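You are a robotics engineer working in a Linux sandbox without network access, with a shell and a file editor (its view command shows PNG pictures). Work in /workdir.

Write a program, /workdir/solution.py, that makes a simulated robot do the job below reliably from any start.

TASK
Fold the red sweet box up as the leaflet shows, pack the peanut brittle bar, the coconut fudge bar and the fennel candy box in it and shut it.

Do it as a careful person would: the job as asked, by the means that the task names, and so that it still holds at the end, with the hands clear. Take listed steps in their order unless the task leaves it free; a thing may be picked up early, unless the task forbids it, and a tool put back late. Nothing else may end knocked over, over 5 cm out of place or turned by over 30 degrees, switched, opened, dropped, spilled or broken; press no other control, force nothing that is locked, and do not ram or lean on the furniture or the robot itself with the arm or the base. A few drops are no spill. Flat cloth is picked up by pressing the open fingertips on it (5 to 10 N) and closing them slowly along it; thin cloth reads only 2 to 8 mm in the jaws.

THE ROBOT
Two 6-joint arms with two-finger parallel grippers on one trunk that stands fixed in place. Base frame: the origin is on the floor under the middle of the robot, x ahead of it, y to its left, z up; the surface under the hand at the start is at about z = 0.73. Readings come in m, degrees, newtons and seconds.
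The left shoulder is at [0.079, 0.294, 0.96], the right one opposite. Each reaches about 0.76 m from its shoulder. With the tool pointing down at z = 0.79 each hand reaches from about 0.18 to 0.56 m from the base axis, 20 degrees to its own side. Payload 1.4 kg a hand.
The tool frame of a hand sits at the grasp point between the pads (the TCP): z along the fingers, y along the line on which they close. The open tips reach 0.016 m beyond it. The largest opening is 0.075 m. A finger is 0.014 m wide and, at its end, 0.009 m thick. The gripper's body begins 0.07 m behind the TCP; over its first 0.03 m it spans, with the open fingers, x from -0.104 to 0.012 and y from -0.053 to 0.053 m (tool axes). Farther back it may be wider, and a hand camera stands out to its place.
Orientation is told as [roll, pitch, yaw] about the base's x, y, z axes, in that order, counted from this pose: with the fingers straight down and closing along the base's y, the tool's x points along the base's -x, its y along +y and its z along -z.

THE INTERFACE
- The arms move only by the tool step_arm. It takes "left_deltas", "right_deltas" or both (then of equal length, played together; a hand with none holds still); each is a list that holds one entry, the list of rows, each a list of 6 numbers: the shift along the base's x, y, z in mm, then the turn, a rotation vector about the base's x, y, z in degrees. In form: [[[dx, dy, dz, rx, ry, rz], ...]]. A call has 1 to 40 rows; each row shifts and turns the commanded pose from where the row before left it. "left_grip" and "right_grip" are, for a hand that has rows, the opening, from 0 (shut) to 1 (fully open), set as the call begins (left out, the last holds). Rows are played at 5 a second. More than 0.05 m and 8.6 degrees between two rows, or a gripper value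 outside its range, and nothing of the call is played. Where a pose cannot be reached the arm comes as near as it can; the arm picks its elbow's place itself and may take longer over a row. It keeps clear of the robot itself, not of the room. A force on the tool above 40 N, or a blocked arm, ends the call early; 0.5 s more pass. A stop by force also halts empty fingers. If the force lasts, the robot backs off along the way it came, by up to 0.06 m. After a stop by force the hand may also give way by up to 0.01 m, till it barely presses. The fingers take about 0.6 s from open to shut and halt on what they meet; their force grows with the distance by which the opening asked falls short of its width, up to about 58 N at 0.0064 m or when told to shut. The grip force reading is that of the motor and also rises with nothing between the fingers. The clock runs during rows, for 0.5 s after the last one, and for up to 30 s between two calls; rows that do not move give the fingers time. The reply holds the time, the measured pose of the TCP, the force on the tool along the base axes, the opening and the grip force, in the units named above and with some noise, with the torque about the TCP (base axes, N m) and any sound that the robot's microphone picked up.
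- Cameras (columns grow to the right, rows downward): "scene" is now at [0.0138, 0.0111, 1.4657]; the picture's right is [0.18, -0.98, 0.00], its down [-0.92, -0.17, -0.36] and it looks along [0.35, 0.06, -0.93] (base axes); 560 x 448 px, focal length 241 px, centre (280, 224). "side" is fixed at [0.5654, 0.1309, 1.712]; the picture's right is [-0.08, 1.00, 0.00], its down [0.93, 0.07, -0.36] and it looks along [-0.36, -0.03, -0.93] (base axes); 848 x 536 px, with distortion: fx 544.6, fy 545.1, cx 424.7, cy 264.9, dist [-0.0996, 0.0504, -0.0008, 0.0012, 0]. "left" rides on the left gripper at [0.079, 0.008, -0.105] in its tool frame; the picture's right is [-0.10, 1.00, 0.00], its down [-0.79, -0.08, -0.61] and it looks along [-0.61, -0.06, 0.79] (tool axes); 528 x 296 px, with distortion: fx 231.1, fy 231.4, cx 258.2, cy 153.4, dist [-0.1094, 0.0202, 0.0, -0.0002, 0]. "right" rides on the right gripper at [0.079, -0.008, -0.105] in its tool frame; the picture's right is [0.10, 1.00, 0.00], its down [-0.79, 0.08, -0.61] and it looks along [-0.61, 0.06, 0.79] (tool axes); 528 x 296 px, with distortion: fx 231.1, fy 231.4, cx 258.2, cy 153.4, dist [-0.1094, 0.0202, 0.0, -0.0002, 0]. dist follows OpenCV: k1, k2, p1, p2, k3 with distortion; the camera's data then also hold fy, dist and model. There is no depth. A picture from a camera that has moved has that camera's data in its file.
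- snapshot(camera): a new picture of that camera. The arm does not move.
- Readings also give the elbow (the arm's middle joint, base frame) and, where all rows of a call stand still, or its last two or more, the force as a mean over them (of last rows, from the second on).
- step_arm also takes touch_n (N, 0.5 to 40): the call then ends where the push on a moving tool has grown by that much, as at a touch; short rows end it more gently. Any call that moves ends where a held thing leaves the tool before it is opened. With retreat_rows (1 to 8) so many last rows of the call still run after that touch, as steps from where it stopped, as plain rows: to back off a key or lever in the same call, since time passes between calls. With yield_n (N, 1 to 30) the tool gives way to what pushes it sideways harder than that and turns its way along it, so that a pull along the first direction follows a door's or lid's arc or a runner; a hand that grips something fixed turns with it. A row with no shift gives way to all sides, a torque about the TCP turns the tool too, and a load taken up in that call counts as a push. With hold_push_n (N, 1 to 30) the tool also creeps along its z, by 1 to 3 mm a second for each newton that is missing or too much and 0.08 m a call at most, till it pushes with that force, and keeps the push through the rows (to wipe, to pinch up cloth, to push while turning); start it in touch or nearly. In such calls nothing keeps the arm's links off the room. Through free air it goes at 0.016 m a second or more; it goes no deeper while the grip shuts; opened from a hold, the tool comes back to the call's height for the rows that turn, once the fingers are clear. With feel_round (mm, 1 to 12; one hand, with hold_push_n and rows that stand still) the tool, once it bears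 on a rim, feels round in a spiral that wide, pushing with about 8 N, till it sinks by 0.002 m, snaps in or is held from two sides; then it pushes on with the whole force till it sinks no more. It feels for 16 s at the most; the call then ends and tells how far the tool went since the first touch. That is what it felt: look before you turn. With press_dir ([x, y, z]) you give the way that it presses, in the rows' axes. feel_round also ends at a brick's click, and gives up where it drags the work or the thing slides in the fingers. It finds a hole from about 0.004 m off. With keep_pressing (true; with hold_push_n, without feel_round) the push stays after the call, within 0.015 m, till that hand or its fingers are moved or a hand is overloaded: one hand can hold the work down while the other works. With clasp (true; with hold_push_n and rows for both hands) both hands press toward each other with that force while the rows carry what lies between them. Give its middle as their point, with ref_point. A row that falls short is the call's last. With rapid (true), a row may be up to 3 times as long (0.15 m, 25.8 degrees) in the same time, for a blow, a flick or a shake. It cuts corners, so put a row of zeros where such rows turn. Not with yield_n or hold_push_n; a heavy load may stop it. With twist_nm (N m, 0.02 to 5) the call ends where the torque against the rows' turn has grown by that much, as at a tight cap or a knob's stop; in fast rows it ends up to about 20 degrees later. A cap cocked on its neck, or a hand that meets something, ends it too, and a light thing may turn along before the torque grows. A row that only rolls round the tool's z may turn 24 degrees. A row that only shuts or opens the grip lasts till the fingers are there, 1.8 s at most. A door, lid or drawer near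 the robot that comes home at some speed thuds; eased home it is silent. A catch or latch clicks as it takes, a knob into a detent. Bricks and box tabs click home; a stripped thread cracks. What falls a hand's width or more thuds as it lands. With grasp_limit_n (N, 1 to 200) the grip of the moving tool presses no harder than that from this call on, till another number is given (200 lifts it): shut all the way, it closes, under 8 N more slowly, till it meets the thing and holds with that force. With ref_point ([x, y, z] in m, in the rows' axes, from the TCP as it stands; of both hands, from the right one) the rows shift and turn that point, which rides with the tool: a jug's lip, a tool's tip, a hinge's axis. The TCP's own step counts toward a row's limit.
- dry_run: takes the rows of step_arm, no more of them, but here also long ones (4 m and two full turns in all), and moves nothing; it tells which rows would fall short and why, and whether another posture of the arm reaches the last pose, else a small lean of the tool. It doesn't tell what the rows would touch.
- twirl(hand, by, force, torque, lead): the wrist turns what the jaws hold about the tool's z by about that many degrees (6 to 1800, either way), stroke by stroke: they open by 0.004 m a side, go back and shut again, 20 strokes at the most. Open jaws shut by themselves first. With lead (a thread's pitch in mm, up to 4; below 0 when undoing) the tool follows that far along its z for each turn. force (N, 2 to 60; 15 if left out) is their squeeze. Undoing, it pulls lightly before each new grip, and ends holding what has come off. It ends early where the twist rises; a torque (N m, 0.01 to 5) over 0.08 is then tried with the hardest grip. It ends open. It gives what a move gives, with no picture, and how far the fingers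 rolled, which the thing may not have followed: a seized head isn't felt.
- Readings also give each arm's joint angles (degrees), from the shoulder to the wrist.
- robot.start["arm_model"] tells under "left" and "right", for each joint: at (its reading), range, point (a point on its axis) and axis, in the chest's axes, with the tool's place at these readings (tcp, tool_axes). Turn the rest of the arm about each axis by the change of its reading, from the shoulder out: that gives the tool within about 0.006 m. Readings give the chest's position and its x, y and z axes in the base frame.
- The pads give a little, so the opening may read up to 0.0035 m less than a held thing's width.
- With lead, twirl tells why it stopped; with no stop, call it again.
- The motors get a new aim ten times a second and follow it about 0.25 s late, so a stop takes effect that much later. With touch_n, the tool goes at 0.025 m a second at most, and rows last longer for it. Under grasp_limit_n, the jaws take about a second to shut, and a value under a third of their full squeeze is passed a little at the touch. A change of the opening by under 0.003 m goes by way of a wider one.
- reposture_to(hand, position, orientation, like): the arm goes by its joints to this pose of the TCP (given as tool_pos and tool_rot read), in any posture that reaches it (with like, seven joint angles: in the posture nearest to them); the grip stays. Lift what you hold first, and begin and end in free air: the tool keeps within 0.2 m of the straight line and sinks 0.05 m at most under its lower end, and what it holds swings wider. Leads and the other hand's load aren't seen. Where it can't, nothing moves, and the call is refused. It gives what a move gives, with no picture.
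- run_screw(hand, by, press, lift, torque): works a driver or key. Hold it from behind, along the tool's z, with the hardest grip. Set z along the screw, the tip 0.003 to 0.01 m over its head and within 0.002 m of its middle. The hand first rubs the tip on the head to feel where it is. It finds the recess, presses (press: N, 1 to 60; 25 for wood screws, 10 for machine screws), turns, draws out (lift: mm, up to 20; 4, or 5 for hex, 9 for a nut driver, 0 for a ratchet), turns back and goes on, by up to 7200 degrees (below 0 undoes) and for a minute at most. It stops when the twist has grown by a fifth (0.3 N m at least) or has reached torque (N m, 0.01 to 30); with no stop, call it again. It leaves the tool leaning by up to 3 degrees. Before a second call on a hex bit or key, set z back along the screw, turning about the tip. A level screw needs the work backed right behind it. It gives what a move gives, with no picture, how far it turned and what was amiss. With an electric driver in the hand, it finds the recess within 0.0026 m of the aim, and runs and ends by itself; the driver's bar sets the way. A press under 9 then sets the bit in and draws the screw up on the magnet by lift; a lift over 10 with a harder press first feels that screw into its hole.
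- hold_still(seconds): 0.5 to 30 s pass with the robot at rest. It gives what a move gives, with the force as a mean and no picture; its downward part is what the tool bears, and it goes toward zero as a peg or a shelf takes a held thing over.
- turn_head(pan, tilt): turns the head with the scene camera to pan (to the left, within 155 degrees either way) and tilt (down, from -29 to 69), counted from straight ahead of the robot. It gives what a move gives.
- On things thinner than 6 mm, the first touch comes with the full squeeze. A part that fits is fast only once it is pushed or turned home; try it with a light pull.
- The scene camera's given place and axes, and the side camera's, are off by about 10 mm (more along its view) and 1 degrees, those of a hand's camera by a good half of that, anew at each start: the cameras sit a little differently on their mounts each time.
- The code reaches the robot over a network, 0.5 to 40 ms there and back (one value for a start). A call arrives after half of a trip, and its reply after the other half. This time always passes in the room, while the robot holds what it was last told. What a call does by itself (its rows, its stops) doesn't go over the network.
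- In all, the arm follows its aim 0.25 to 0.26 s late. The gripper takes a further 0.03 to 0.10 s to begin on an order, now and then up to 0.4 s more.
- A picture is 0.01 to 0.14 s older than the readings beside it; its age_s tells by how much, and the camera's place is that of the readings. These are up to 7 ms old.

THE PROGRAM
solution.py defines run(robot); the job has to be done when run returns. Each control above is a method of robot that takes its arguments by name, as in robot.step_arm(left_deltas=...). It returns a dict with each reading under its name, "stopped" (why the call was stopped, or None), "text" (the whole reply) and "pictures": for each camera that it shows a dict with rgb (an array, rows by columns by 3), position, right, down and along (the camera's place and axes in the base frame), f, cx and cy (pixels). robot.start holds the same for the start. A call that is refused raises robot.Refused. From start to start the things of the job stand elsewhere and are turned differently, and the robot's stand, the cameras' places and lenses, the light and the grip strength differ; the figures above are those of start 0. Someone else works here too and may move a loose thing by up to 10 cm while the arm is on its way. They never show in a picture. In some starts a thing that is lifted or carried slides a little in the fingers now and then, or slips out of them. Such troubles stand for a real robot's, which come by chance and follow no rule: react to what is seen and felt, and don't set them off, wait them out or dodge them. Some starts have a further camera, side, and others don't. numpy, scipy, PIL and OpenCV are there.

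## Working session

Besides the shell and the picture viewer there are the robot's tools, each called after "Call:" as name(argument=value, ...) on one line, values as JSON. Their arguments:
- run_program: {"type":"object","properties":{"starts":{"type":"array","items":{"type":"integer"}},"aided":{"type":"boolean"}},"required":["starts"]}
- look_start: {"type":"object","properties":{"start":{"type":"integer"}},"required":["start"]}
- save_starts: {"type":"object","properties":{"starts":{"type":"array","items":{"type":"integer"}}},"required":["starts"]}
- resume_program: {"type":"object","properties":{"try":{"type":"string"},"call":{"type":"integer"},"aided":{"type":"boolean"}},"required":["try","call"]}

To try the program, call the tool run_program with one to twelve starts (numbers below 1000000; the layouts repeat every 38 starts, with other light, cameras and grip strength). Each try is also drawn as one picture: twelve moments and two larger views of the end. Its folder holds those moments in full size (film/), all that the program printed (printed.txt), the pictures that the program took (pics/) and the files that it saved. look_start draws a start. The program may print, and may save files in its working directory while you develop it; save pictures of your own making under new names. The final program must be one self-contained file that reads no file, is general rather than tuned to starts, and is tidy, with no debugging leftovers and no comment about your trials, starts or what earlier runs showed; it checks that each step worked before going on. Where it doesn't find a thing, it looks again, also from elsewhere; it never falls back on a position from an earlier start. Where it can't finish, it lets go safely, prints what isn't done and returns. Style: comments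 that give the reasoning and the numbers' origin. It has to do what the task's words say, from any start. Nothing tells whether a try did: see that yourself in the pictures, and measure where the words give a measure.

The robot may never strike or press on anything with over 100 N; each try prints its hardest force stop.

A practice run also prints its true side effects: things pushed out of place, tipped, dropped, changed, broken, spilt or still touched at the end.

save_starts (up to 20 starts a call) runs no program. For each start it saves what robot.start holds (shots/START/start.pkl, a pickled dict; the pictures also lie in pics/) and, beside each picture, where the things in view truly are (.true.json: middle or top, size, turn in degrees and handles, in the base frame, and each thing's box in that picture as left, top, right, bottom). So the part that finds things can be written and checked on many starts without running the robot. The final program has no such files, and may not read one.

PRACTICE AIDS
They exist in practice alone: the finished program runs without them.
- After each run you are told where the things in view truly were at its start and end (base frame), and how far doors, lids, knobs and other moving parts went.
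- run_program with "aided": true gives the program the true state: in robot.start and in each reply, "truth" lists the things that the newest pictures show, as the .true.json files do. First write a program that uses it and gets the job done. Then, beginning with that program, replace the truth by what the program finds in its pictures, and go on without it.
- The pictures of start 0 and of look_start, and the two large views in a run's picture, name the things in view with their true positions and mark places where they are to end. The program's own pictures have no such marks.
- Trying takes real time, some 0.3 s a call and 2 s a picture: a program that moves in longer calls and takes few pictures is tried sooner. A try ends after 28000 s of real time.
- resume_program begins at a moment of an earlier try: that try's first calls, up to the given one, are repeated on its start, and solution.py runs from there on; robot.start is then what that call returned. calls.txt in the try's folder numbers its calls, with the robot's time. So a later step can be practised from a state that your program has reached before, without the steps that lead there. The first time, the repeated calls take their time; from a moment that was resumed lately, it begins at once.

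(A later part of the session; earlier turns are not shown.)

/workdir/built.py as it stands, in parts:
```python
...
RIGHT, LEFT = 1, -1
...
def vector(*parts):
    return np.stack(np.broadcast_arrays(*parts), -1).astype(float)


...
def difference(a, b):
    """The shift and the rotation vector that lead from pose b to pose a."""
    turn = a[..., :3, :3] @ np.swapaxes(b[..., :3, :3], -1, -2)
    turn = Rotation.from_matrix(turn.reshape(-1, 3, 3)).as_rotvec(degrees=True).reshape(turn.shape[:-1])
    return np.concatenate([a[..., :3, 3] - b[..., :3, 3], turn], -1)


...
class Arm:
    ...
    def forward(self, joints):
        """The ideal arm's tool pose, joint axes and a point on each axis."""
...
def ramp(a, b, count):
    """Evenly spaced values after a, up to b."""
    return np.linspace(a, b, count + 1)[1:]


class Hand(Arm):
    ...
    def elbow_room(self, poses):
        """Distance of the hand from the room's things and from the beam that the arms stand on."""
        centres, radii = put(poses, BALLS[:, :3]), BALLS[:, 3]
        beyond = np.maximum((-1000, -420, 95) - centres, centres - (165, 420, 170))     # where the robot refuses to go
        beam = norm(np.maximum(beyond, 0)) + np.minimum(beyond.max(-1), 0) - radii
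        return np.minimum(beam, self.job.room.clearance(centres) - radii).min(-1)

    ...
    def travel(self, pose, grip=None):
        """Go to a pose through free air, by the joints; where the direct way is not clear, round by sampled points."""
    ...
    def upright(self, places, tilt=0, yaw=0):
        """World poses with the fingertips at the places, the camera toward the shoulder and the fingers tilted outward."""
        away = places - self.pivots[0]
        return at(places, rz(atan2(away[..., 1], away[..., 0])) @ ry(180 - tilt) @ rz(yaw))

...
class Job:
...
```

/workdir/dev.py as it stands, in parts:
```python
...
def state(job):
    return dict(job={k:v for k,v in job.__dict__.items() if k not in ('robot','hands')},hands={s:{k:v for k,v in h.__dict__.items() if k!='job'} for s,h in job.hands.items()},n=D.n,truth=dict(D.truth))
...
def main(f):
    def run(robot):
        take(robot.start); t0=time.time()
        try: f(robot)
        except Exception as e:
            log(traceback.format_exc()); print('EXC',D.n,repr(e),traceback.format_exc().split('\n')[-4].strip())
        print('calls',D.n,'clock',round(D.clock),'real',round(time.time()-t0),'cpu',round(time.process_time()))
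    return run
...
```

```bash
cd /workdir; cat src/75_sweets.py src/90_run.py
```

```text
# ---------------------------------------------------------------------------------------------------- the sweets

def list_grasps():
    """Grasps across a sweet's width in its own frame, and what each costs: upright and square is best."""
    lean, roll, yaw, flip = (values.ravel() for values in np.meshgrid(np.arange(-50, 51, 5), [0, -7, 7, -14, 14],
                                                                      [0, -12, 12, -24, 24], [90, -90]))
    poses = at((0, 0, 0), rz(yaw) @ rx(roll) @ ry(lean) @ rz(flip) @ DOWN)
    lift = 2.5 - put(poses, np.vstack(hand_parts(45)))[..., 2].min(-1)
    return moved(poses, np.outer(lift, Z))[lift < 13], (np.abs(lean) + 3 * np.abs(roll) + 2 * np.abs(yaw))[lift < 13]


GRASPS, GRASP_COSTS = list_grasps()


def opening(name):
    return SWEETS[name][0][1] + 22


def choose_grasp(job, name, hands, goal=None):
    """The cheapest grasp that a hand reaches, if given also with the sweet at the goal: (cost, hand, grasp), or None."""
    options, pose = [], job.sweets[name]
    fingers = put(pose @ GRASPS, np.vstack(hand_parts(opening(name))[:2])[::3])
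    gaps = [sweet_distance(other, place, fingers).min(-1) for other, place in job.sweets.items() if other != name]
    costs = GRASP_COSTS + 8 * np.maximum(4 - np.min(gaps, 0), 0)
    for hand in hands:
        ease = np.min([hand.ease(moved(end @ GRASPS, up * Z)) for end in (pose, pose if goal is None else goal)
                       for up in (0, 50)], 0)
        cost = np.where(ease > 2, costs + 3 * np.maximum(AMPLE - ease, 0), np.inf)
        options.append((cost.min(), hand, GRASPS[cost.argmin()]))
    best = min(options, key=lambda option: option[0])
    return best if np.isfinite(best[0]) else None


def held(hand, name):
    return 10 < hand.width < opening(name) - 6


def transfer(hand, name, grasp, goal, height):
    """Pick a sweet up and lay it down at the goal, coming from that height."""
    job = hand.job
    hand.clear_way()
    hand.travel(moved(job.sweets[name] @ grasp, 70 * Z), OPEN)
    # Loose things get moved about, so the last look comes just before the hand goes down.
    found = find_sweet(name, [hand.snap()], job.tints)
    if found and norm(found[0][1][:3, 3] - job.sweets[name][:3, 3]) > 12:
        raise Trouble(f'the {name} has moved')
    pose = job.sweets[name] @ grasp
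    hand.go(moved(pose, 25 * Z), grip=opening(name))
    hand.go(pose, step=10)
    hand.go(grip=0, squeeze=18, wait=6)
    hand.go(moved(pose, 45 * Z), step=15)
    if not held(hand, name):
        raise Trouble(f'the jaws missed the {name}')
    hand.load = put(inv(grasp), solid(name))
    try:
        hand.travel(moved(goal @ grasp, height * Z))
        if held(hand, name):
            hand.go(moved(goal @ grasp, 15 * Z), step=20)
            hand.go(goal @ grasp, step=8)
    except Trouble:
        if held(hand, name):                # it is laid back, not dropped
            hand.travel(moved(pose, 45 * Z))
            hand.go(pose, step=10)
        raise
    if not held(hand, name):
        raise Trouble(f'the {name} slipped out')
    job.sweets[name], hand.load = goal, np.zeros((0, 3))
    hand.go(grip=opening(name) - 4, wait=3)
    hand.go(moved(hand.aim, (height + 20) * Z), step=20)


def set_aside(job, name):
    """Lay a sweet where the box will not come and where it is easy to pick up again."""
    job.let_go()
    job.spot(name)
    choice = choose_grasp(job, name, job.hands.values())
    if choice is None:
        raise Trouble(f'the {name} is out of reach')
    _, hand, grasp = choice
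    goals = lying(*np.mgrid[180:520:20, -520:521:20, 0:360:30].reshape(3, -1))
    places = goals[:, :3, 3]
    busy = [put(job.box, MIDDLE), vector(420, 120 * hand.side, 0)]      # the box is worked on toward the other side
    scores = [np.min([norm(places - centre) for centre in busy], 0) / 4 - 85,
              FLOOR.read(np.minimum(job.room.table, job.room.free), places) - 85,
              4 * hand.ease(goals @ grasp) - 40, 400 - norm(places - hand.pivots[0] * (1, 1, 0)),
              2 * job.card_distance(places) - 120]
    scores += [norm(places - pose[:3, 3]) - 120 for other, pose in job.sweets.items() if other != name]
    best = (np.minimum(scores, 0).sum(0) - norm(places - job.sweets[name][:3, 3]) / 100).argmax()
    transfer(hand, name, grasp, goals[best], 50)


def make_way(job, boxes, needs, spots=np.zeros((0, 3))):
    """Set aside the sweets that the box would meet on its way, or the hands at its end. Tells whether there were any."""
    poses = frames(job.angles)[EDGE_PANELS]
    points = [spots, put(boxes, dot(poses[:, :3, :3], EDGE_POINTS[:, None]) + poses[:, :3, 3])]
    points += [hand.points(hand.world(np.array(poses), boxes[-1]), OPEN) for hand, poses in needs.items()]
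    points = np.vstack([part.reshape(-1, 3) for part in points])
    in_the_way = [name for name, pose in job.sweets.items()
                  if name not in job.packed and sweet_distance(name, pose, points).min() < 18]
    for name in in_the_way:
        set_aside(job, name)
        job.fresh = False
    return bool(in_the_way)


def in_box(job, name):
    return (np.abs(put(inv(job.box), job.sweets[name][:3, 3])[:2]) < (80, 52)).all()


def pack(job, name):
    """Stack a sweet in the middle of the box, where neither the wings nor the flap come down."""
    goal = shift(vector(0, -4, CARD + sum(SWEETS[other][0][2] for other in job.packed) + 1))
    upright = [moved(goal @ GRASPS[GRASP_COSTS.argmin()], up * Z) for up in (0, 90)]
    side = LEFT if job.sweets[name][1, 3] > -100 else RIGHT
    hand = arrange(job, upright, [side])
    job.spot(name)
    if not in_box(job, name):
        choices = [(choose_grasp(job, name, [hand], job.box @ goal @ rz(turn)), turn) for turn in (0, 180)]
        # Leaning by more than 20 degrees, the hand would not fit between the walls.
        choices = [(*choice, turn) for choice, turn in choices if choice and choice[2][2, 2] < -cos(21)]
        if not choices:
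            return set_aside(job, name)
        _, _, grasp, turn = min(choices, key=lambda choice: choice[0])
        job.fresh = False
        transfer(hand, name, grasp, job.box @ goal @ rz(turn), 85)
    job.packed.append(name)
# ---------------------------------------------------------------------------------------------------- the job

def stages(job):
    """The job in the leaflet's order: what to reach, how to tell that it is reached, the step, and how often to try it."""
    def past(name, angle, side=RIGHT):
        return lambda: job.angles[on_side(name, side)] > angle

    yield 'raise the front wall', past('front', 80), partial(fold_front, job), 24
    yield 'raise the back wall', past('back', 83), partial(fold_back, job), 10
    for side, wall in ((RIGHT, 'back'), (RIGHT, 'front'), (LEFT, 'back'), (LEFT, 'front')):
        yield f'fold in the {wall} ears', past(wall + ' ear', 75, side), partial(fold_ear, job, side, wall), 5
    for side in (LEFT, RIGHT):
        yield 'lock the side walls', partial(side_locked, job, side), partial(fold_side, job, side), 16
    for name in SWEETS:
        yield f'pack the {name}', partial(job.packed.__contains__, name), partial(pack, job, name), 8
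    for side in (RIGHT, LEFT):
        yield "fold in the lid's wings", past('wing', 88, side), partial(fold_wing, job, side), 5
    yield 'fold the tuck flap', past('flap', 35), partial(fold_flap, job), 5
    yield 'shut the lid', past('lid', 86), partial(shut_lid, job), 6


def persist(job, reached, step, tries):
    """Look, and take the step again, until its aim is reached. Tells whether it was."""
    for attempt in range(tries + 1):
        try:
            if job.tints:
                job.look()
            if reached():
                return True
            if attempt < tries:
                step()
        except Trouble as trouble:
            print('trouble:', trouble)
            job.recover()
    return False


def run(robot):
    job = Job(robot)
    todo = [('find the blank and the sweets', lambda: job.fresh, job.survey, 3), *stages(job)]
    while todo and persist(job, *todo[0][1:]):
        todo.pop(0)
    job.recover()
    print('Not done: ' + ', '.join(dict.fromkeys(stage[0] for stage in todo)) if todo else 'The box is packed and shut.')
```

```bash
cd /workdir; cat src/80_fold.py
```

```text
# ---------------------------------------------------------------------------------------------------- folding

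# A crease springs back to about 0.6 x (the greatest angle that it has had - 11), a little less after a short hold.
# So whatever has to stand upright by itself is folded to 150 or more and held there.

FINE_FINGER = finger_points(2)
CORNER = np.array([6, 0, 16.])      # the edge of the fingertips that is lowest when the hand leans toward its camera


def touch(name, angles, spot, turn, width=0):
    """The pose with these axes in which a fingertip over a spot of a panel just touches its outside.

    With open jaws, it is the finger at +y that touches.
    """
    pose = panel(name, angles)
    point = fingertip(width)
    fingers = FINE_FINGER + Y * width / 2 if width else np.vstack([FINE_FINGER, FINE_FINGER * (1, -1, 1)])
    flat = (fingers - point) @ turn[:3, :3].T @ pose[:3, :3] + (*spot, 0)
    over = SHEET.read(OUTSIDE[NAMES.index(name)], flat) <= 0
    return at(put(pose, np.array([*spot, -flat[over, 2].max()])), turn, point)


def fingertip(width):
    return TIP + Y * (width / 2 + 4.5) if width else TIP


def keyed(keys, value):
    """Interpolate in a table whose first column rises."""
    first, *others = np.transpose(keys)
    return [np.interp(value, first, column) for column in others]


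class Straddle:
    """Lifts a panel that lies flat. One finger stands against its edge, the other presses on its crease; they squeeze
    the panel between them and tilt it up about the crease. It then stays high enough for a finger to get under it."""

    def __init__(self, edge, out, turn, tilt):
        self.edge, self.out, self.turn, self.tilt = np.array([*edge, 0.]), out, turn, tilt
        self.sign = np.sign(turn[:3, 1] @ out)              # which finger is the outer one
        self.outer = np.array([5, self.sign * OPEN / 2, 16])

    def leaning(self, angle):
        return screw(twist(np.cross(self.out, Z)), angle) @ self.turn

    def inner(self, width):
        return np.array([5, -self.sign * (width / 2 + 9), 16])

    def poses(self):
        first = at(self.edge + 4 * self.out, self.leaning(-6), self.outer)
        return [first, moved(first, 30 * Z), at(self.edge - 68 * self.out, self.leaning(self.tilt), self.inner(55))]

    def play(self, hand):
        first, out = self.poses()[0], self.out
        hand.approach(moved(first, 30 * Z), OPEN)
        hand.job.fresh = False
        hand.move(moved(first, np.outer([8, 2], Z)), step=6)
        hand.move(first, force=.5, point=self.outer)
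        hand.move(moved(first, -5 * out), force=-.5 * (Z + out), point=self.outer, step=3)
        hand.move(at(self.edge - out, self.leaning(-2.5), self.outer), force=14, point=(5, -10 * self.sign, 16))
        hand.move(grip=0, squeeze=9, wait=5)
        if hand.width < 55:                                 # the outer finger slid over the edge
            hand.move(backed(hand.there(), 8), force=0, grip=OPEN, step=8)
            hand.move(backed(hand.there(), 40), step=20)
            return False
        inner = self.inner(hand.width)
        foot = put(hand.here(), inner) * (1, 1, 0) + CARD * Z
        hand.move(at(foot, self.leaning(-2.5), inner), force=18, point=inner, grip=0, squeeze=17)
        tilts = np.r_[0, np.linspace(4, self.tilt, 8)]
        hand.move(at(foot + np.outer(tilts, out) / 10, self.leaning(tilts), inner))
        lifted = hand.width > 48
        if lifted:
            hand.job.wait(2)
        foot += 8 * out
        hand.move(at(foot + 6 * Z, self.leaning(self.tilt), inner), force=0, grip=OPEN, step=8)
        hand.move(at(foot + np.outer([8, 8, 50], Z), self.leaning([self.tilt - 15, 10, 0]), inner))
        return lifted


def scoop_poses(grip, angle, length, reach):
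    """The way into the pinch grip(angle, reach) of a panel at this angle, the lower finger passing under its edge."""
    aim = max(angle, 45)
    pose = grip(aim, reach + 4)
    below = -pose[:3, 1] * np.sign(pose[2, 1])
    first = moved(pose, below * max(length * sin(aim - angle) - 18, 0))
    return [backed(first, 45), first, pose, grip(aim, reach)]


def scoop(hand, poses):
    hand.approach(poses[0], 50)
    hand.job.fresh = False
    hand.move(poses[1], step=12)
    hand.move(*poses[2:], grip=18, step=4)
    shut_jaws(hand)


def shut_jaws(hand):
    hand.move(grip=0, wait=3)
    if not .8 < hand.width < 6:
        raise Trouble('the jaws missed the card')


def bend(hand, pose_at, start, end, force):
    """Follow pose_at from one set of angles to another."""
    count = 1 + int(np.abs(np.subtract(end, start)).max() / 5)
    hand.move(*[pose_at(*np.atleast_1d(angles)) for angles in ramp(start, end, count)], force=force, turn=6, step=12)


def release(hand, width, distance):
    hand.move(grip=width, wait=2)
    hand.move(backed(hand.there(), distance))


def overfold(hand, grip, start):
    """Fold a long wall over and bring it back upright. The table bears the push, so the box needs no holding."""
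    bend(hand, lambda angle: grip(angle), start, 90, 5)
    reach = put(hand.here(), TIP)[2] - CARD / 2             # how deep the jaws really hold
    if hand.other.holding:
        hand.other.retreat()                                # the lid is about to swing over that hand
        hand.other.park()
    place, _ = best_place(hand.job, [{hand: [grip(angle) for angle in (90, 120, 156)]}])
    carry(hand, way_to(hand.job, place, 1 + int(4 * effort(hand.job, place))), 5)
    bend(hand, lambda angle: grip(angle, reach), 90, 156, 5)
    hand.job.wait(12)
    bend(hand, lambda angle: grip(angle, reach), 156, 88, 0)
    release(hand, 24, 50)


# ---- leaflet step 2: the front and back walls

def front_pinch(angle, reach=44):
    return pinch('front', {'front': angle}, (-35, -59 - reach), rx(90) @ tilted(15, 0, 90))


def back_pinch(angle, reach=39):
    """The back wall is taken by its ear, which is bent a little to keep the hand off the table."""
    angles = {'back': angle, 'back ear': np.interp(angle, (110, 150), (0, -12))}
    return pinch('back ear', angles, (127, 59 + reach), rx(-90) @ tilted(22, 0, -90))


def fold_front(job):
    angle = job.angles['front']
    lift = Straddle((job.rng.uniform(18, 26), -59 - 65 * cos(angle)), -Y, rz(5) @ tilted(15, 0, 90), 48)
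    way_in = scoop_poses(front_pinch, max(angle, 18), 67, 44)
    poses = way_in + [front_pinch(90)]
    hand = lay_out(job, poses + lift.poses() * (angle < 18)) if angle < 60 else arrange(job, poses)
    if hand and angle < 18:
        if lift.play(hand):
            hand.expect({'front': 24})
    elif hand:
        scoop(hand, scoop_poses(front_pinch, job.angles['front'], 67, 44))
        hand.expect({'front': 87})
        overfold(hand, front_pinch, max(angle, 45))


def fold_back(job):
    def lift(angle):
        """The back wall's only free edge is that of its ear, in the notch beside the lid's wing."""
        return Straddle((117, 59 + 61 * cos(angle)), Y, rz(-10.7) @ tilted(10, 0, 90), 48)

    angle = job.angles['back']
    poses = scoop_poses(back_pinch, max(angle, 18), 57, 39) + [back_pinch(90)] + lift(angle).poses() * (angle < 18)
    hand = arrange(job, poses, held=angle < 60)
    angle = job.angles['back']
    if angle < 18:
        if lift(angle).play(hand):
            hand.expect({'back': angle + 8 if angle > 10 else 16})
    else:
        scoop(hand, scoop_poses(back_pinch, angle, 57, 39))
        hand.expect({'back': 87, 'lid': 0})
        overfold(hand, back_pinch, max(angle, 45))


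# ---- step 3: the ears

# The hand's lean, pitch and yaw at each angle of the ear: it keeps clear of the other panels.
EAR_KEYS = {'back': [(-15, 50, 0, 15), (10, 50, 0, 15), (35, 50, 20, 15), (60, 50, 30, 15), (85, 40, 38, 15),
                     (110, 24, 38, 15), (130, 20, 38, 12), (175, 20, 38, 4)],
            'front': [(-15, 30, 0, -55), (10, 30, 0, -55), (60, 12, 3, -55), (110, 20, 10, -55), (175, 20, 0, -55)]}


def fold_ear(job, side, wall):
    """A fingertip sweeps the ear round. It pushes low and far out, or the wall would lean instead."""
    name, end = wall + ' ear', 1 if wall == 'back' else -1

    def pose_at(angle):
        return touch(name, {wall: job.angles[wall], name: angle}, (137, 75 * end), tilted(*keyed(EAR_KEYS[wall], angle)))

    poses = [moved(pose_at(-15), (45, 0, 35)), moved(pose_at(70), (60, 0, 30))]
    hand = arrange(job, poses + [pose_at(angle) for angle in (-15, 10, 35, 60, 85, 110, 152)], [side], held=True)
    start = min(hand.angles[name] - 15, 60)
    hand.approach(moved(pose_at(start), (45, 0, 35)), 0)
    hand.expect({name: 92})
    hand.move(pose_at(start), step=15)
    for angle in ramp(start, 152, 5):
        poses = [pose_at(part) for part in ramp(angle - (152 - start) / 5, angle, 3)]
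        hand.move(*poses, force=-1.6 * vector(sin(angle), end * cos(angle), 0))
    job.wait(4)
    hand.move(*[pose_at(angle) for angle in ramp(152, 110, 4)], force=0)
    hand.move(pose_at(85), moved(pose_at(70), [(0, 0, 0), (20, 0, 5), (60, 0, 30)]))


def straighten_back(job, side):
    """Pull the back wall upright by its folded ear: leaning, it lifts the ear into the way of the side wall."""
    def pose_at(wall, ear):
        return at(put(panel('back ear', {'back': wall, 'back ear': ear}), vector(130, 101, CARD / 2)), tilted(0, 40))

    hand = arrange(job, [pose_at(80, 90), pose_at(93, 88)], [side], held=True)
    start = hand.angles['back'], hand.angles['back ear']
    hand.approach(moved(pose_at(*start), 35 * Z), 24)
    hand.expect({'back': 87, 'back ear': 88})
    hand.move(pose_at(*start), step=12)
    hand.move(grip=0, squeeze=15, wait=4)
    bend(hand, pose_at, start, (93, 88), 3)
    hand.move(pose_at(88, 88), force=0)
    hand.move(grip=24, wait=2)
    hand.move(moved(hand.there(), (0, -10, 40)))


# ---- steps 4 and 5: the double side walls

def side_angles(outer, top, inner):
    return {'outer': outer, 'top': top, 'inner': inner}


def side_pinch(total, reach=40, outer=0):
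    rest = (total - outer) / 2
    return pinch('inner', side_angles(outer, rest, rest), (165.1 + reach, 0), tilted(90, 30))


def top_pinch(outer, top, depth=160):
    """So deep a pinch that the jaws hold the narrow top strip, and its outer crease bends."""
    return pinch('top', side_angles(outer, top, 0), (depth, -8), tilted(90, 22), CORNER)


def crease_side(job, side):
    """Raise the outer wall, and fold the top crease: it is stiffer than the inner one and would stay flat in the roll."""
    def lift(total):
        return Straddle((165 + 63.4 * cos(total), job.rng.uniform(-20, -10)), X, rz(-5) @ tilted(0, 25), 44)

    def measure():
        return [job.angles[on_side(name, side)] for name in ('outer', 'top', 'inner')]

    poses = scoop_poses(side_pinch, 15, 66, 40) + [side_pinch(104, outer=92), top_pinch(50, 0), top_pinch(10, 95)]
    hand = arrange(job, poses + lift(0).poses(), [side], held=True)
    outer, total = measure()[0], sum(measure())
    if total < 13:
        if lift(total).play(hand):
            hand.expect({'inner': 25})
        return
    scoop(hand, scoop_poses(lambda angle, reach: side_pinch(angle, reach, outer), total, 66, 40))
    hand.expect(side_angles(50, 40, 11))

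    def pose_at(outer, total):
        return side_pinch(total, outer=outer)

    bend(hand, pose_at, (outer, max(total, 45)), (92, 104), -X)
    job.wait(3)
    bend(hand, pose_at, (92, 104), (50, 70), 0)
    hand.move(grip=30, wait=2)
    hand.move(top_pinch(47, 14, 200), top_pinch(47, 10, 175), top_pinch(47, 8), step=10)
    hand.move(top_pinch(47, 3), grip=10)
    shut_jaws(hand)
    last = 47, 3
    for angles, push, seconds in (((35, 35), 4, 0), ((10, 95), 6, 6), ((60, 45), 0, 0), ((91, 15), -2, 6), ((55, 50), 0, 0)):
        bend(hand, top_pinch, last, angles, push * vector(sin(angles[0]), 0, -cos(angles[0])))
        last = angles
        if seconds:
            job.wait(seconds)
    hand.move(grip=34, wait=2)
    hand.move(moved(backed(hand.there(), 80), [(-8, 0, 0), (70, 0, 10)]))


def cage(outer, top, inner):
    """The pose and opening with one fingertip on the outer wall and one on the inner wall, over the top."""
    angles = side_angles(outer, top, inner)
    low = put(panel('outer', angles), vector(122.3, -8, 0))
    highs = put(panel('inner', angles), vector(165.1 + np.arange(15, 40), -8, 0))
    high = highs[np.abs(norm(highs - low) - 72).argmin()]
    width = min(norm(high - low), 72)
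    lean = min(atan2(high[2] - low[2], low[0] - high[0]), 70)
    return at(high, tilted(lean, 25), CORNER + Y * width / 2), width


def astride(height, width=9):
    """The jaws upright astride the double wall, the outer pad on its outside."""
    return at((94.8, -8, height), tilted(0, 25), CORNER - Y * width / 2)


def roll_side(job, side):
    """The jaws roll the inner wall over the ears, squeeze the two walls together and press the tabs into their slots."""
    poses = [cage(50, 43, 13)[0], cage(90, 43, 13)[0], cage(91, 77, 62)[0], astride(22)]
    hand = arrange(job, poses + [backed(poses[0], 57)], [side], held=True)
    outer, top, inner = (hand.angles[name] for name in ('outer', 'top', 'inner'))
    start = backed(cage(outer, top + 3, inner + 2)[0], 12)
    hand.approach(backed(start, 45), 72)
    hand.expect(side_angles(90, 83, 97))
    hand.move(start, step=15)
    for part, push in zip(np.split(ramp(outer, 90, 8), 2), (3, 6)):
        poses, widths = zip(*[cage(angle, top + 3, inner + 2) for angle in part])
        hand.move(*poses, force=-push * X, point=CORNER - Y * 36, step=8, turn=4)
    for total, angle, push in ((170, 62, 6), (190, 70, 5), (210, 74, 4), (230, 77, 3)):
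        if total > 90 + top + inner or total == 230:
            pose, width = cage(91, angle, total - 91 - angle)
            hand.move(pose, grip=width, force=vector(-push, 0, -2), point=CORNER - Y * width / 2, step=6, turn=4)
    # The tabs drag on the floor for the last degrees, which takes the full squeeze, low down.
    hand.move(astride(22, 34), grip=34, force=vector(-2, 0, -4), step=4, wait=2)
    hand.move(astride(22, 22), grip=22, force=-2 * X, wait=2)
    heard = hand.move(astride(22), grip=0, force=0, wait=5).get('heard', '')
    if hand.width < 12:
        # A hard squeeze holds the inner wall up by friction; under a light one it can be pushed down.
        heard += hand.move(grip=0, squeeze=14, wait=4).get('heard', '')
        for height, push in ((22, 12), (21, 18), (19, 22)):
            if 'click' not in heard:
                heard += hand.move(astride(height), force=push, step=2, wait=2).get('heard', '')
    hand.move(force=0)
    hand.move(grip=30, wait=3)
    hand.move(backed(hand.there(), 75), step=15)


def fold_side(job, side):
    angles = job.hands[side].angles
    ears = [wall for wall in ('back', 'front') if angles[wall + ' ear'] < 70]
    if ears:
        fold_ear(job, side, ears[0])
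    elif angles['outer'] < 30 or angles['top'] + angles['inner'] < 35:
        crease_side(job, side)
    elif angles['back'] < 84 and job.rng.random() < .7:
        straighten_back(job, side)
    else:
        roll_side(job, side)


def side_locked(job, side):
    """A side wall that is not locked springs open, so one that stands rolled up with the hands clear is locked."""
    angles = job.hands[side].angles
    if angles['outer'] > 85 and angles['outer'] + angles['top'] + angles['inner'] > 262 and side not in job.locked:
        job.locked.append(side)
    return side in job.locked


# ---- steps 6 and 7: wings, flap and lid

def fold_wing(job, side):
    """One finger sweeps the wing round from behind; the jaws then squeeze it flat on the lid."""
    def turn():
        return rx(job.angles['back'] - 90) @ tilted(62, 0, 90)

    def pose_at(angle):
        # At first the push bends the lid forward with the wing.
        angles = {'back': job.angles['back'] + 4 * max(cos(angle), 0), 'lid': 8 * cos(max(angle, 0)), 'wing': angle}
        return touch('wing', angles, (128, 181), turn(), 55)

    def squeezing():
        return at(put(panel('lid', {'back': job.angles['back']}), vector(42, 181, 5)), turn())

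    poses = [moved(backed(pose_at(-30), 40), 30 * X), pose_at(-30), pose_at(50), pose_at(135), squeezing()]
    hand = arrange(job, poses, [side], held=True)
    start = min(hand.angles['wing'] - 30, 20)
    hand.approach(moved(backed(pose_at(start), 40), 30 * X), 55)
    hand.expect({'wing': 100})
    hand.move(pose_at(start), step=15)
    push = 4
    for end in (20, 50, 90, 135):
        direction = -vector(sin(end), cos(end), 0)
        hand.move(*map(pose_at, ramp(start, end, 4)), force=push * direction, point=fingertip(55), step=12)
        start, push = end, hand.insist(fingertip(55), direction)
    hand.move(squeezing(), force=0, grip=0, wait=4)
    job.wait(4)
    hand.move(grip=60, wait=2)
    hand.move(moved(hand.there(), (75, -10, 0)), step=15)
    hand.move(backed(hand.there(), 40))


def fold_flap(job):
    def pose_at(lid, flap):
        return pinch('flap', {'back': job.angles['back'], 'lid': lid, 'flap': flap}, (0, 271.5), rx(-90) @ tilted(35, 0, 90))

    hand = arrange(job, [moved(backed(pose_at(0, 0), 40), 25 * Z), pose_at(0, 0), pose_at(-6, 88)] + shutting_poses())
    start = job.angles['lid'], job.angles['flap']
    hand.approach(moved(backed(pose_at(*start), 40), 25 * Z), 40)
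    hand.expect({'flap': 47, 'lid': 0})
    hand.move(backed(pose_at(*start), 30), pose_at(*start), step=15)
    shut_jaws(hand)
    hand.move(force=6)
    bend(hand, pose_at, start, (-6, 88), 6)
    job.wait(3)
    bend(hand, pose_at, (-6, 88), (0, 48), 0)
    release(hand, 34, 55)


def on_flap(back, lid, flap, reach):
    return put(panel('flap', {'back': back, 'lid': lid, 'flap': flap}), vector(0, 238.5 + reach, 0))


def roof(lid, reach, pitch):
    """The pose and opening with the fingertips on the roof that the lid makes with the flap, folded to 114."""
    front, across, top = on_flap(90, lid, 114, reach), vector(0, cos(pitch), sin(pitch)), panel('lid', {'back': 90, 'lid': lid})
    width = (top[:3, 3] - front) @ top[:3, 2] / (across @ top[:3, 2])
    return at(front + across * width / 2, rx(pitch) @ tilted(35, 0, 90), CORNER), width


def shutting_poses():
    first = at(on_flap(90, 0, 47, 33), tilted(35, 0, 90), CORNER + 27 * Y)
    return [moved(first, 50 * Z), first, roof(36, 42, 0)[0], roof(66, 39, 14)[0], pressing_pose(10)]


def pressing_pose(y):
    return at((0, y, 68), tilted(35, 0, 90), CORNER - Y * OPEN / 2)


def tuck_lid(job):
    """One finger bends the flap under the lid, and the two keep it so while they lower the lid. So the flap's tip
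    comes down inside the front wall; then the rear finger presses the lid home."""
    hand = arrange(job, shutting_poses())
    back, lid, flap = (job.angles[name] for name in ('back', 'lid', 'flap'))

    def pose_at(more, flap, width, reach=33):
        return at(on_flap(back, lid + more, flap, reach), tilted(35, 0, 90), CORNER + Y * width / 2)

    hand.approach(moved(pose_at(0, flap, 54), (0, -1, 53)), 54)
    hand.expect({'lid': 90, 'flap': 88})
    hand.move(moved(pose_at(0, flap, 54), (0, 4, 8)), step=15)
    hand.move(pose_at(2, max(flap, 65), 54), pose_at(6, 92, 54), force=5, point=CORNER + 27 * Y, step=10)
    hand.move(pose_at(8, 97, 40, 38), grip=40, wait=1)
    pose, width = roof(lid + 12, 42, 0)
    hand.move(pose, force=vector(0, 2.5, -6), point=CORNER, step=6, wait=3)
    for angle, reach, pitch in ((25, 42, 0), (36, 42, 0), (46, 42, 5), (56, 41, 10), (66, 39, 14)):
        if angle > lid + 16:
            pose, width = roof(angle, reach, pitch)
            hand.move(pose, grip=width, force=vector(0, 1.5, -6), point=CORNER, step=8)
    for _ in range(5):
        short = put(hand.here(), CORNER + Y * width / 2)[2] - 72       # lower, the flap is well inside the front wall
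        if short < 2:
            break
        hand.move(moved(hand.there(), -min(short + 2, 8) * Z), step=4)
    rear, open_rear = CORNER - Y * hand.width / 2, CORNER - Y * OPEN / 2
    spot = put(hand.here(), rear)
    hand.move(at(spot, rx(4) @ tilted(35, 0, 90), rear), force=4, point=open_rear, step=4)
    hand.move(at(spot, tilted(35, 0, 90), open_rear), grip=OPEN, step=4)
    press_home(hand, spot[1] - 6)


def press_home(hand, y):
    hand.move(pressing_pose(y), force=7, point=CORNER - Y * OPEN / 2, step=5)
    hand.insist(CORNER - Y * OPEN / 2, -Z, 12)
    hand.job.wait(8)
    hand.move(force=0)
    hand.move(moved(hand.there(), (0, -5, 70)), step=15)


def shut_lid(job):
    if job.angles['lid'] < 62:
        return tuck_lid(job)
    hand = arrange(job, [pressing_pose(-10), moved(pressing_pose(-10), 60 * Z)])
    hand.approach(moved(pressing_pose(-10), 60 * Z), OPEN)
    hand.expect({'lid': 90, 'flap': 88})
    press_home(hand, -10)
```

```bash
cd /workdir; ls runs | tail -8; for s in 28 16; do echo == $s; grep -E "PRINT|TROUBLE|SURVEY|LOOK|STAGE|TRY|NOTE|PLACE" runs/089_start$s/log.txt | cut -c1-260 | head -40; done
```

```text
087_start28
087_start3
087_start6
088_start3
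089_start16
089_start28
089_start3
089_start5
== 28
0 0s STAGE <lambda>[]
0 0s TRY <lambda>[] 1
22 32s NOTE  {'right hand out of reach, approached as far as the arm can': "row 19 (row 19: the arm would meet the robot's body; short by 0.005 m and 2.0 degrees)"}
22 32s PRINT trouble: the right hand fell short
22 32s TROUBLE Trouble('the right hand fell short') ['counted:123', 'survey:1116', 'travel:621', 'go:530']
24 33s TRY <lambda>[] 2
54 84s NOTE  {'right hand out of reach, approached as far as the arm can': "row 9 (row 9: the arm would meet the robot's body; short by 0.005 m and 1.0 degrees)"}
54 84s PRINT trouble: the right hand fell short
54 84s TROUBLE Trouble('the right hand fell short') ['counted:123', 'survey:1116', 'travel:621', 'go:530']
56 86s TRY <lambda>[] 3
78 120s NOTE  {'right hand out of reach, approached as far as the arm can': "row 19 (row 19: the arm would meet the robot's body; short by 0.003 m and 4.0 degrees)"}
78 120s PRINT trouble: the right hand fell short
78 120s TROUBLE Trouble('the right hand fell short') ['counted:123', 'survey:1116', 'travel:621', 'go:530']
82 123s PRINT Not done: find the blank and the sweets, raise the front wall, raise the back wall, fold in the back ears, fold in the front ears, lock the side walls, pack the peanut brittle bar, pack the coconut fudge bar, pack the fennel candy box, fold in th
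== 16
0 0s STAGE <lambda>[]
0 0s TRY <lambda>[] 1
26 38s NOTE  {'right hand out of reach, approached as far as the arm can': 'row 11 (row 11: the arm would meet the other arm; short by 0.006 m and 5.0 degrees)'}
26 38s PRINT trouble: the right hand fell short
26 38s TROUBLE Trouble('the right hand fell short') ['counted:123', 'survey:1116', 'travel:621', 'go:530']
28 40s TRY <lambda>[] 2
83 149s SURVEY [-5.6  1.6  0.1] [('peanut', array([  -1.1,    0.2, -180. ])), ('coconu', array([-0.6, -1.9, -0.8])), ('fennel', array([ -0. ,   1.2, 179.3]))]
83 149s STAGE fold_front()
83 149s TRY fold_front() 1
107 204s PRINT trouble: the left hand finds no clear way
107 204s TROUBLE Trouble('the left hand finds no clear way') ['counted:123', 'fold_front:1760', 'lay_out:1482', 'make_way:1588', 'set_aside:1576', 'transfer:1543', 'travel:626']
116 221s LOOK 440/473 s0 cpu0.2  [450.2 158.2  43.9] err [-0.3 -0.4 -0. ] {} 
116 221s TRY fold_front() 2
```

```bash
cd /workdir; for s in 3 5; do echo == $s; grep -E "PRINT|TROUBLE|SURVEY|LOOK|STAGE|TRY|NOTE|PLACE" runs/089_start$s/log.txt | cut -c1-260 | head -40; done; ls runs/089_start28 runs/089_start28/views; cat mont.py; cat fake.py | head -80
```

```text
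== 3
0 0s STAGE <lambda>[]
0 0s TRY <lambda>[] 1
56 123s SURVEY [-13.1  -1.5  -0.2] [('peanut', array([ 0.1,  0.2, -0.2])), ('coconu', array([  -0.4,    1.2, -179.7])), ('fennel', array([  0.5,   1.3, 178.3]))]
56 123s STAGE fold_front()
56 123s TRY fold_front() 1
66 159s LOOK none  [ 404.5 -123.8  -20.9] err [ 31.7   1.  -25.6] {} WRONG
66 159s TRY fold_front() 2
75 183s LOOK none  [ 403.4 -138.8  -29.2] err [ 20.6   2.2 -31.5] {} WRONG
75 183s TRY fold_front() 3
84 204s LOOK none  [ 402.4 -152.8  -38.6] err [ 32.7   3.6 -19.5] {} WRONG
84 204s TRY fold_front() 4
93 222s LOOK 428/475 s2 cpu0.2  [ 429.3 -167.9  -45.2] err [-0.2  0.1 -0. ] {} 
93 222s TRY fold_front() 5
== 5
0 0s STAGE <lambda>[]
0 0s TRY <lambda>[] 1
55 117s SURVEY [13.9 -4.3 -0.2] [('peanut', array([   2.4,    1.3, -179.7])), ('coconu', array([   0.1,    1. , -179.9])), ('fennel', array([ 0.5, -0.8,  0.4]))]
55 117s STAGE fold_front()
55 117s TRY fold_front() 1
runs/089_start28:
calls.txt
film
film.png
log.txt
pics
printed.txt
solution.py
views

runs/089_start28/views:
0002.pkl
0004.pkl
0006.pkl
0008.pkl
0010.pkl
0012.pkl
0014.pkl
0016.pkl
0018.pkl
0020.pkl
0026.pkl
0028.pkl
0030.pkl
0032.pkl
0034.pkl
0036.pkl
0038.pkl
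0040.pkl
0042.pkl
0044.pkl
0047.pkl
0049.pkl
0051.pkl
0053.pkl
0058.pkl
0060.pkl
0062.pkl
0064.pkl
0066.pkl
0068.pkl
0070.pkl
0072.pkl
0074.pkl
0076.pkl
import sys
from PIL import Image, ImageDraw
def mont(files,out,cols=3,scale=1.0,rot=False):
    ims=[Image.open(f).convert('RGB') for f in files]
    if rot: ims=[i.rotate(180) for i in ims]
    ims=[i.resize((int(i.width*scale),int(i.height*scale)),Image.LANCZOS) for i in ims]
    w=max(i.width for i in ims);h=max(i.height for i in ims)
    rows=(len(ims)+cols-1)//cols
    W=Image.new('RGB',(w*cols,h*rows))
    for k,i in enumerate(ims):
        ImageDraw.Draw(i).text((3,3),files[k].split('/')[-1],fill=(255,255,0))
        W.paste(i,((k%cols)*w,(k//cols)*h))
    W.save(out)
if __name__=='__main__':
    out,cols,scale,rot=sys.argv[1:5]
    mont(sys.argv[5:],out,int(cols),float(scale),rot=='1')
"""Kinematic smoke test: python3 fake.py survey_dir [x y dir]"""
import sys; sys.path.insert(0,'/workdir')
import built as B, pickle, glob, time, collections
from built import *
import dev
from dev import hook,D
D.verbose=False; dev.log=lambda *a:None; B.print=print; dev.save=lambda *a:None
np.set_printoptions(precision=0,suppress=True,linewidth=200)
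job=dev.load(glob.glob(sys.argv[1]+'/st/*survey.pkl')[0]); G=job.box@inv(dev.true_box())
job.changed={}; job.fresh=True; job.locked=[]; job.packed=[]
for n in SWEETS:
    if job.sweets[n] is None: job.sweets[n]=G@dev.true_sweet(n)
if len(sys.argv)>4: x,y,d=map(float,sys.argv[2:5]); job.box=lying(x,y,d-90)
v=pickle.load(open(sorted(glob.glob(sys.argv[1]+'/views/*.pkl'))[0],'rb'))
for h in job.hands.values(): h.blind=v.border|shadow(h.mount,*hand_parts(OPEN)[:3])
if '088' in sys.argv[1]:
    job.room.free=np.maximum(job.room.free,FLOOR.distance(~FLOOR.fill(vector([150,620,620,150],[-300,-300,480,480],0))) if 0 else -FLOOR.distance(FLOOR.fill(vector([0,560,560,0],[-300,-300,480,480],0)))); job.room.table=np.maximum(job.room.table,-FLOOR.distance(FLOOR.fill(vector([170,560,560,170],[-300,-300,480,480],0))))
class S: t=0; pics=0; worst=collections.defaultdict(lambda:np.full(6,99.))
def who():
    f=sys._getframe(2); names=[]
    while f: names.append(f.f_code.co_name); f=f.f_back
    return [n for n in names if n not in ('move','go','_','<lambda>','call','approach','bend','<module>','persist')]
def call(job,control,**k):
    if control=='hold_still': S.t+=k['seconds']
    if control=='step_arm':
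        for h in job.hands.values():
            if h.name+'_deltas' in k:
                S.t+=.5+.2*len(k[h.name+'_deltas'][0]); h.joints=h.planned; h.reported=h.forward(h.joints)[0]; w=who()
                if h.name+'_grip' in k:
                    h.width=75*k[h.name+'_grip']
                    if h.width==0: h.width={'play':66,'shut_jaws':2.3,'hold':2.3,'transfer':42,'roll_side':9}.get(w[0],0)
                c=h.clearances(h.joints[None],h.width)[0][0]; key=w[0]+' '+h.name[0]; S.worst[key]=(c[3]<-5 and print('        tight',key,put(h.aim,TIP),place_of(job.box)) or 0)+np.minimum(S.worst[key],np.r_[c,h.margin(h.joints)])
    return {'stopped':None,'heard':'click'}
Job.call=call
def snap(h): S.pics+=1; return None
Hand.snap=snap
class F: pass
def track(job,views): f=F(); f.box=job.box; f.angles=job.angles; return f
Job.track=track
Job.spot=lambda job,name: job.look_at(job.sweets[name][:3,3],job.free_hands())
B.find_sweet=lambda *a:[]
@hook(Job,'expect')
def _(old,job,a):
    if a.get('back')==16: a['back']=20
    old(job,a)
def traced(name):
    f=getattr(B,name)
    def g(*a,**k):
        r=f(*a,**k)
        if name=='best_place': print('      place',r[0]+(0,0,90),[h.name for h in r[1]],rate(job,r[0][None],r[1]).round(1))
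        if name=='shove': print('      shoved to',place_of(job.box)+(0,0,90))
        if name=='transfer': print('      moved',a[1],place_of(a[3]))
        return r
    setattr(B,name,g)
for n in ('best_place','shove','transfer'): traced(n)
import traceback
@hook(Job,'recover')
def _(old,job):
    print('   at',[f'{f.name}:{f.lineno}' for f in traceback.extract_tb(sys.exc_info()[2])][1:]); S.t+=0; S.bad=getattr(S,'bad',0)+1
    if S.bad>1: sys.exit()
    old(job)
for what,*rest in stages(job):
    t=time.process_time(); ok=persist(job,*rest); print(what,ok,'sim',round(S.t),'pics',S.pics,'cpu',round(time.process_time()-t,1))
    if not ok: break
if '-w' in sys.argv:
    for k,v in S.worst.items(): print(k,v)
```

```bash
cd /workdir; sed -n 18,26p runs/089_start28/calls.txt | cut -c1-400; grep -n "dry_run" *.py | head; sed -n 1,30p runs/089_start16/log.txt | tail -8 | cut -c1-200; sed -n '/fold_front() 1/,$p' runs/089_start16/log.txt | cut -c1-200 | head -40
```

```text
18 17.9 s snapshot
19 20.1 s step_arm
20 20.1 s snapshot
21 27.5 s step_arm
22 31.9 s step_arm
23 32.7 s reposture_to
24 33.4 s reposture_to
25 34.8 s step_arm
26 34.8 s snapshot
35 48s travel:621 r w75.2 
37 50s travel:621 r w75.2 
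39 53s travel:621 r w75.2 
41 55s travel:621 l w75.1 
43 57s travel:621 l w75.1 
45 59s travel:621 l w75.1 
47 61s travel:621 l w75.1 
49 67s travel:621 l [243  10 214] err[ 1 -1 -1][-1  0  0] F[0. 0. 0.] w75.1 
83 149s TRY fold_front() 1
84 161s travel:621 l [233  66 184] err[ 1 -1  1][0 0 0] F[0. 0. 0.] w75.1  | box[0. 0. 0.] t0
86 167s travel:621 l [273  38  75] err[-3  1  2][0 0 0] F[0. 0. 0.] w75.1  | box[0. 0. 0.] t0
88 168s transfer:1535 l [275  36  27] err[-1 -1 -1][0 0 0] F[0. 0. 0.] w63.8  | box[0. 0. 0.] t0
89 170s transfer:1536 l [277  36   1] err[ 1 -1 -2][0 0 0] F[0. 0. 0.] w63.8  | box[0. 0. 0.] t0
90 172s transfer:1537 l [276  37   3] err[0 1 0][ 0  0 -1] F[0. 0. 0.] w41.3  | box[0. 0. 0.] t0
91 173s transfer:1538 l [276  38  49] err[-1  2  2][0 0 0] F[0. 0. 0.] w41.0  | box[0. 0. 0.] t0
92 177s travel:621 l [305   4  53] err[-1  2  0][1 0 0] F[0. 0. 0.] w41.0  | box[0. 0. 0.] t0
93 178s transfer:1545 l [306   1  15] err[ 0 -2 -2][0 0 0] F[0. 0. 0.] w41.0  | box[0. 0. 0.] t0
94 179s transfer:1546 l [306   0   3] err[ 0 -3  0][-1  0  0] F[0. 0. 0.] w41.4  | box[0. 0. 0.] t0
95 180s transfer:1555 l [305   0   2] err[ 0 -2 -1][0 0 0] F[0. 0. 0.] w60.7  | box[0. 0. 0.] t0
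96 181s transfer:1556 l [305   3  74] err[0 0 1][0 0 0] F[0. 0. 0.] w60.7  | box[0. 0. 0.] t0
97 184s travel:621 l [185 112 145] err[-3  2  4][0 0 0] F[0. 0. 0.] w75.1  | box[0. 0. 0.] t0
100 195s travel:621 l [179 170  72] err[-1 -1 -1][0 0 0] F[0. 0. 0.] w75.1  | box[0. 0. 0.] t0
102 196s transfer:1535 l [179 170  29] err[ 0 -1  1][0 0 0] F[0. 0. 0.] w68.0  | box[0. 0. 0.] t0
103 197s transfer:1536 l [180 170   2] err[ 0 -1 -1][0 0 0] F[0. 0. 0.] w68.0  | box[0. 0. 0.] t0
104 199s transfer:1537 l [181 171   2] err[ 1  0 -1][0 0 0] F[0. 0. 0.] w45.5  | box[0. 0. 0.] t0
105 200s transfer:1538 l [177 171  49] err[-2  0  2][0 0 0] F[0. 0. 0.] w45.4  | box[0. 0. 0.] t0
106 203s travel:621 l [179 171  48] err[0 0 0][0 0 0] F[0. 0. 0.] w45.4  | box[0. 0. 0.] t0
107 204s transfer:1550 l [180 170   2] err[ 0 -1  0][0 0 0] F[0. 0. 0.] w45.4  | box[0. 0. 0.] t0
107 204s PRINT trouble: the left hand finds no clear way
107 204s TROUBLE Trouble('the left hand finds no clear way') ['counted:123', 'fold_front:1760', 'lay_out:1482', 'make_way:1588', 'set_aside:1576', 'transfer:1543', 'travel:626']
109 206s retreat:640 l [180 170   3] err[ 0 -1  0][0 0 0] F[0. 0. 0.] w45.4  | box[0. 0. 0.] t0
110 207s retreat:641 l [180 172   2] err[ 0  0 -1][0 0 0] F[0. 0. 0.] w55.3  | box[0. 0. 0.] t0
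111 208s retreat:645 l [175 167  69] err[-1 -1  1][0 0 0] F[0. 0. 0.] w55.3  | box[0. 0. 0.] t0
113 215s travel:621 l [134  23  65] err[ 1 -1 -2][0 0 0] F[0. 0. 0.] w75.1  | box[0. 0. 0.] t0
115 221s travel:621 l [ 21 -43  60] err[-2  0 -1][0 0 0] F[0. 0. 0.] w75.1  | box[0. 0. 0.] t0
116 221s LOOK 440/473 s0 cpu0.2  [450.2 158.2  43.9] err [-0.3 -0.4 -0. ] {} 
116 221s TRY fold_front() 2
116 221s Traceback (most recent call last):
  File "/workdir/dev.py", line 73, in run
    try: f(robot)
         ~^^^^^^^
  File "/workdir/dev.py", line 128, in whole
    try: B.run(robot)
         ~~~~~^^^^^^^
  File "/workdir/built.py", line 2115, in run
    while todo and persist(job, *todo[0][1:]):
                   ~~~~~~~^^^^^^^^^^^^^^^^^^^
  File "/workdir/dev.py", line 124, in _persist
```

View /workdir/runs/089_start16/film.png

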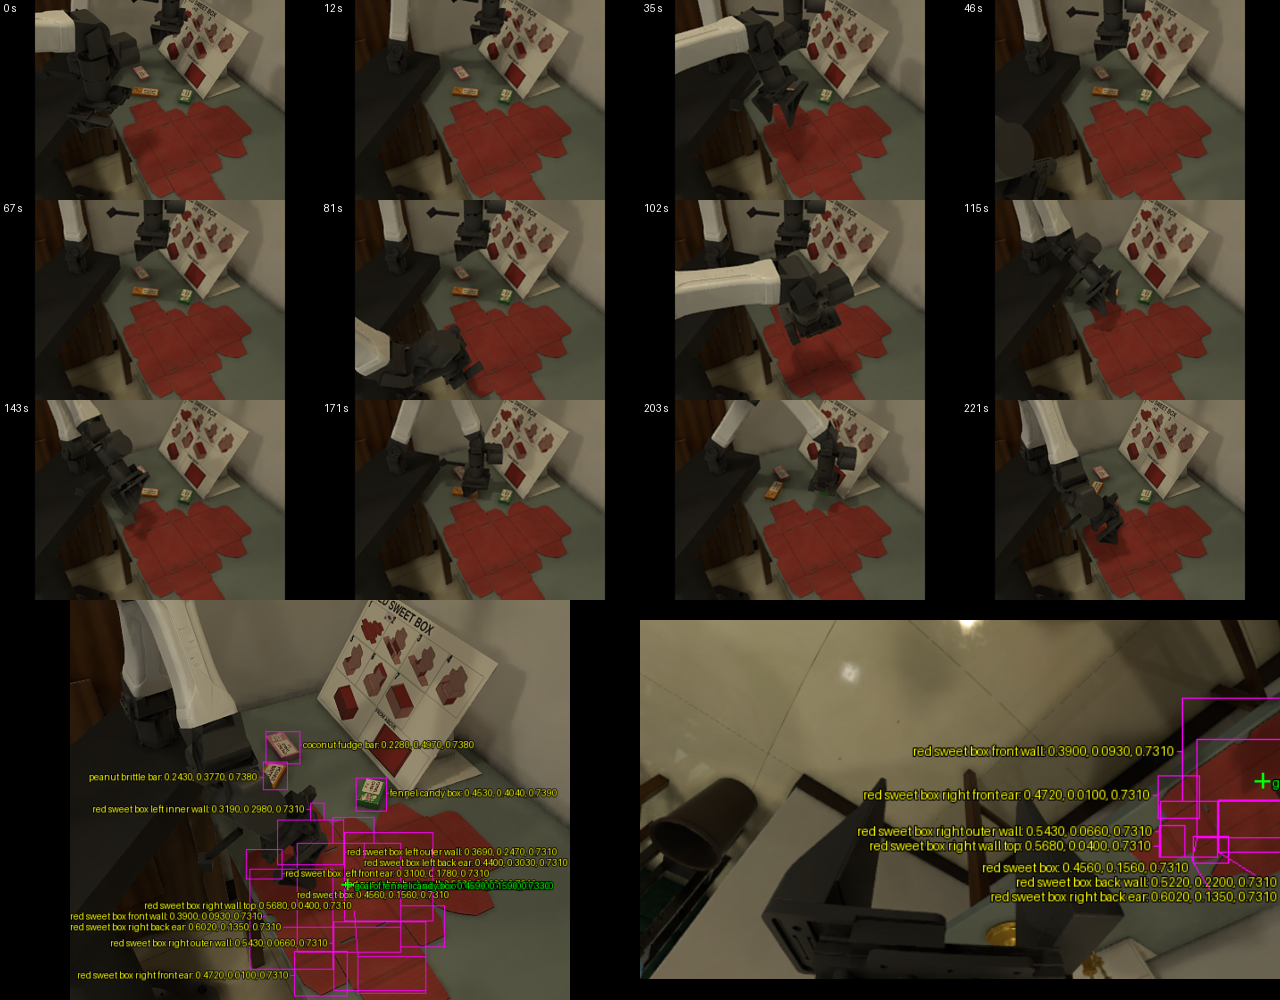

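```bash
cd /workdir; cat > solution.py <<'E'
import sys; sys.path.insert(0,'/workdir')
from dev import *
def f(robot):
    job=Job(robot); R,L=job.hands[RIGHT],job.hands[LEFT]
    L.travel(L.upright(vector(290,340,215)))
    r=robot.dry_run(right_deltas=[[[0,0,20,0,0,0]]]); print({k:v for k,v in r.items()})
    r=robot.dry_run(right_deltas=[[[-100,0,-50,0,0,0],[-100,0,-80,0,0,0],[200,0,130,0,0,0]]]); print({k:v for k,v in r.items()})
    rng=np.random.default_rng(0); out=[]; t=time.time()
    while len(out)<500 and time.time()-t<100:
        q=rng.uniform(np.maximum(R.low+3,(-180,-90,25,-90,0,-120)),R.high-3); P=R.forward(q)[0]; p=P[:3,3]
        if not(100<p[0]<500 and -400<p[1]<250 and 0<p[2]<350 and P[2,2]<-.3): continue
        if R.elbow_room(P)<-25 and rng.random()<.9: continue
        path=ramp(R.joints,q,30); C=np.concatenate([[R.command],R.forward(path)[0]])
        r=robot.dry_run(right_deltas=[difference(C[1:],C[:-1]).tolist()])
        out.append((path,r))
    pickle.dump((out,state(job)),open('dry.pkl','wb')); print(len(out),time.time()-t)
run=main(f)
E
```

```text
(no output)
```

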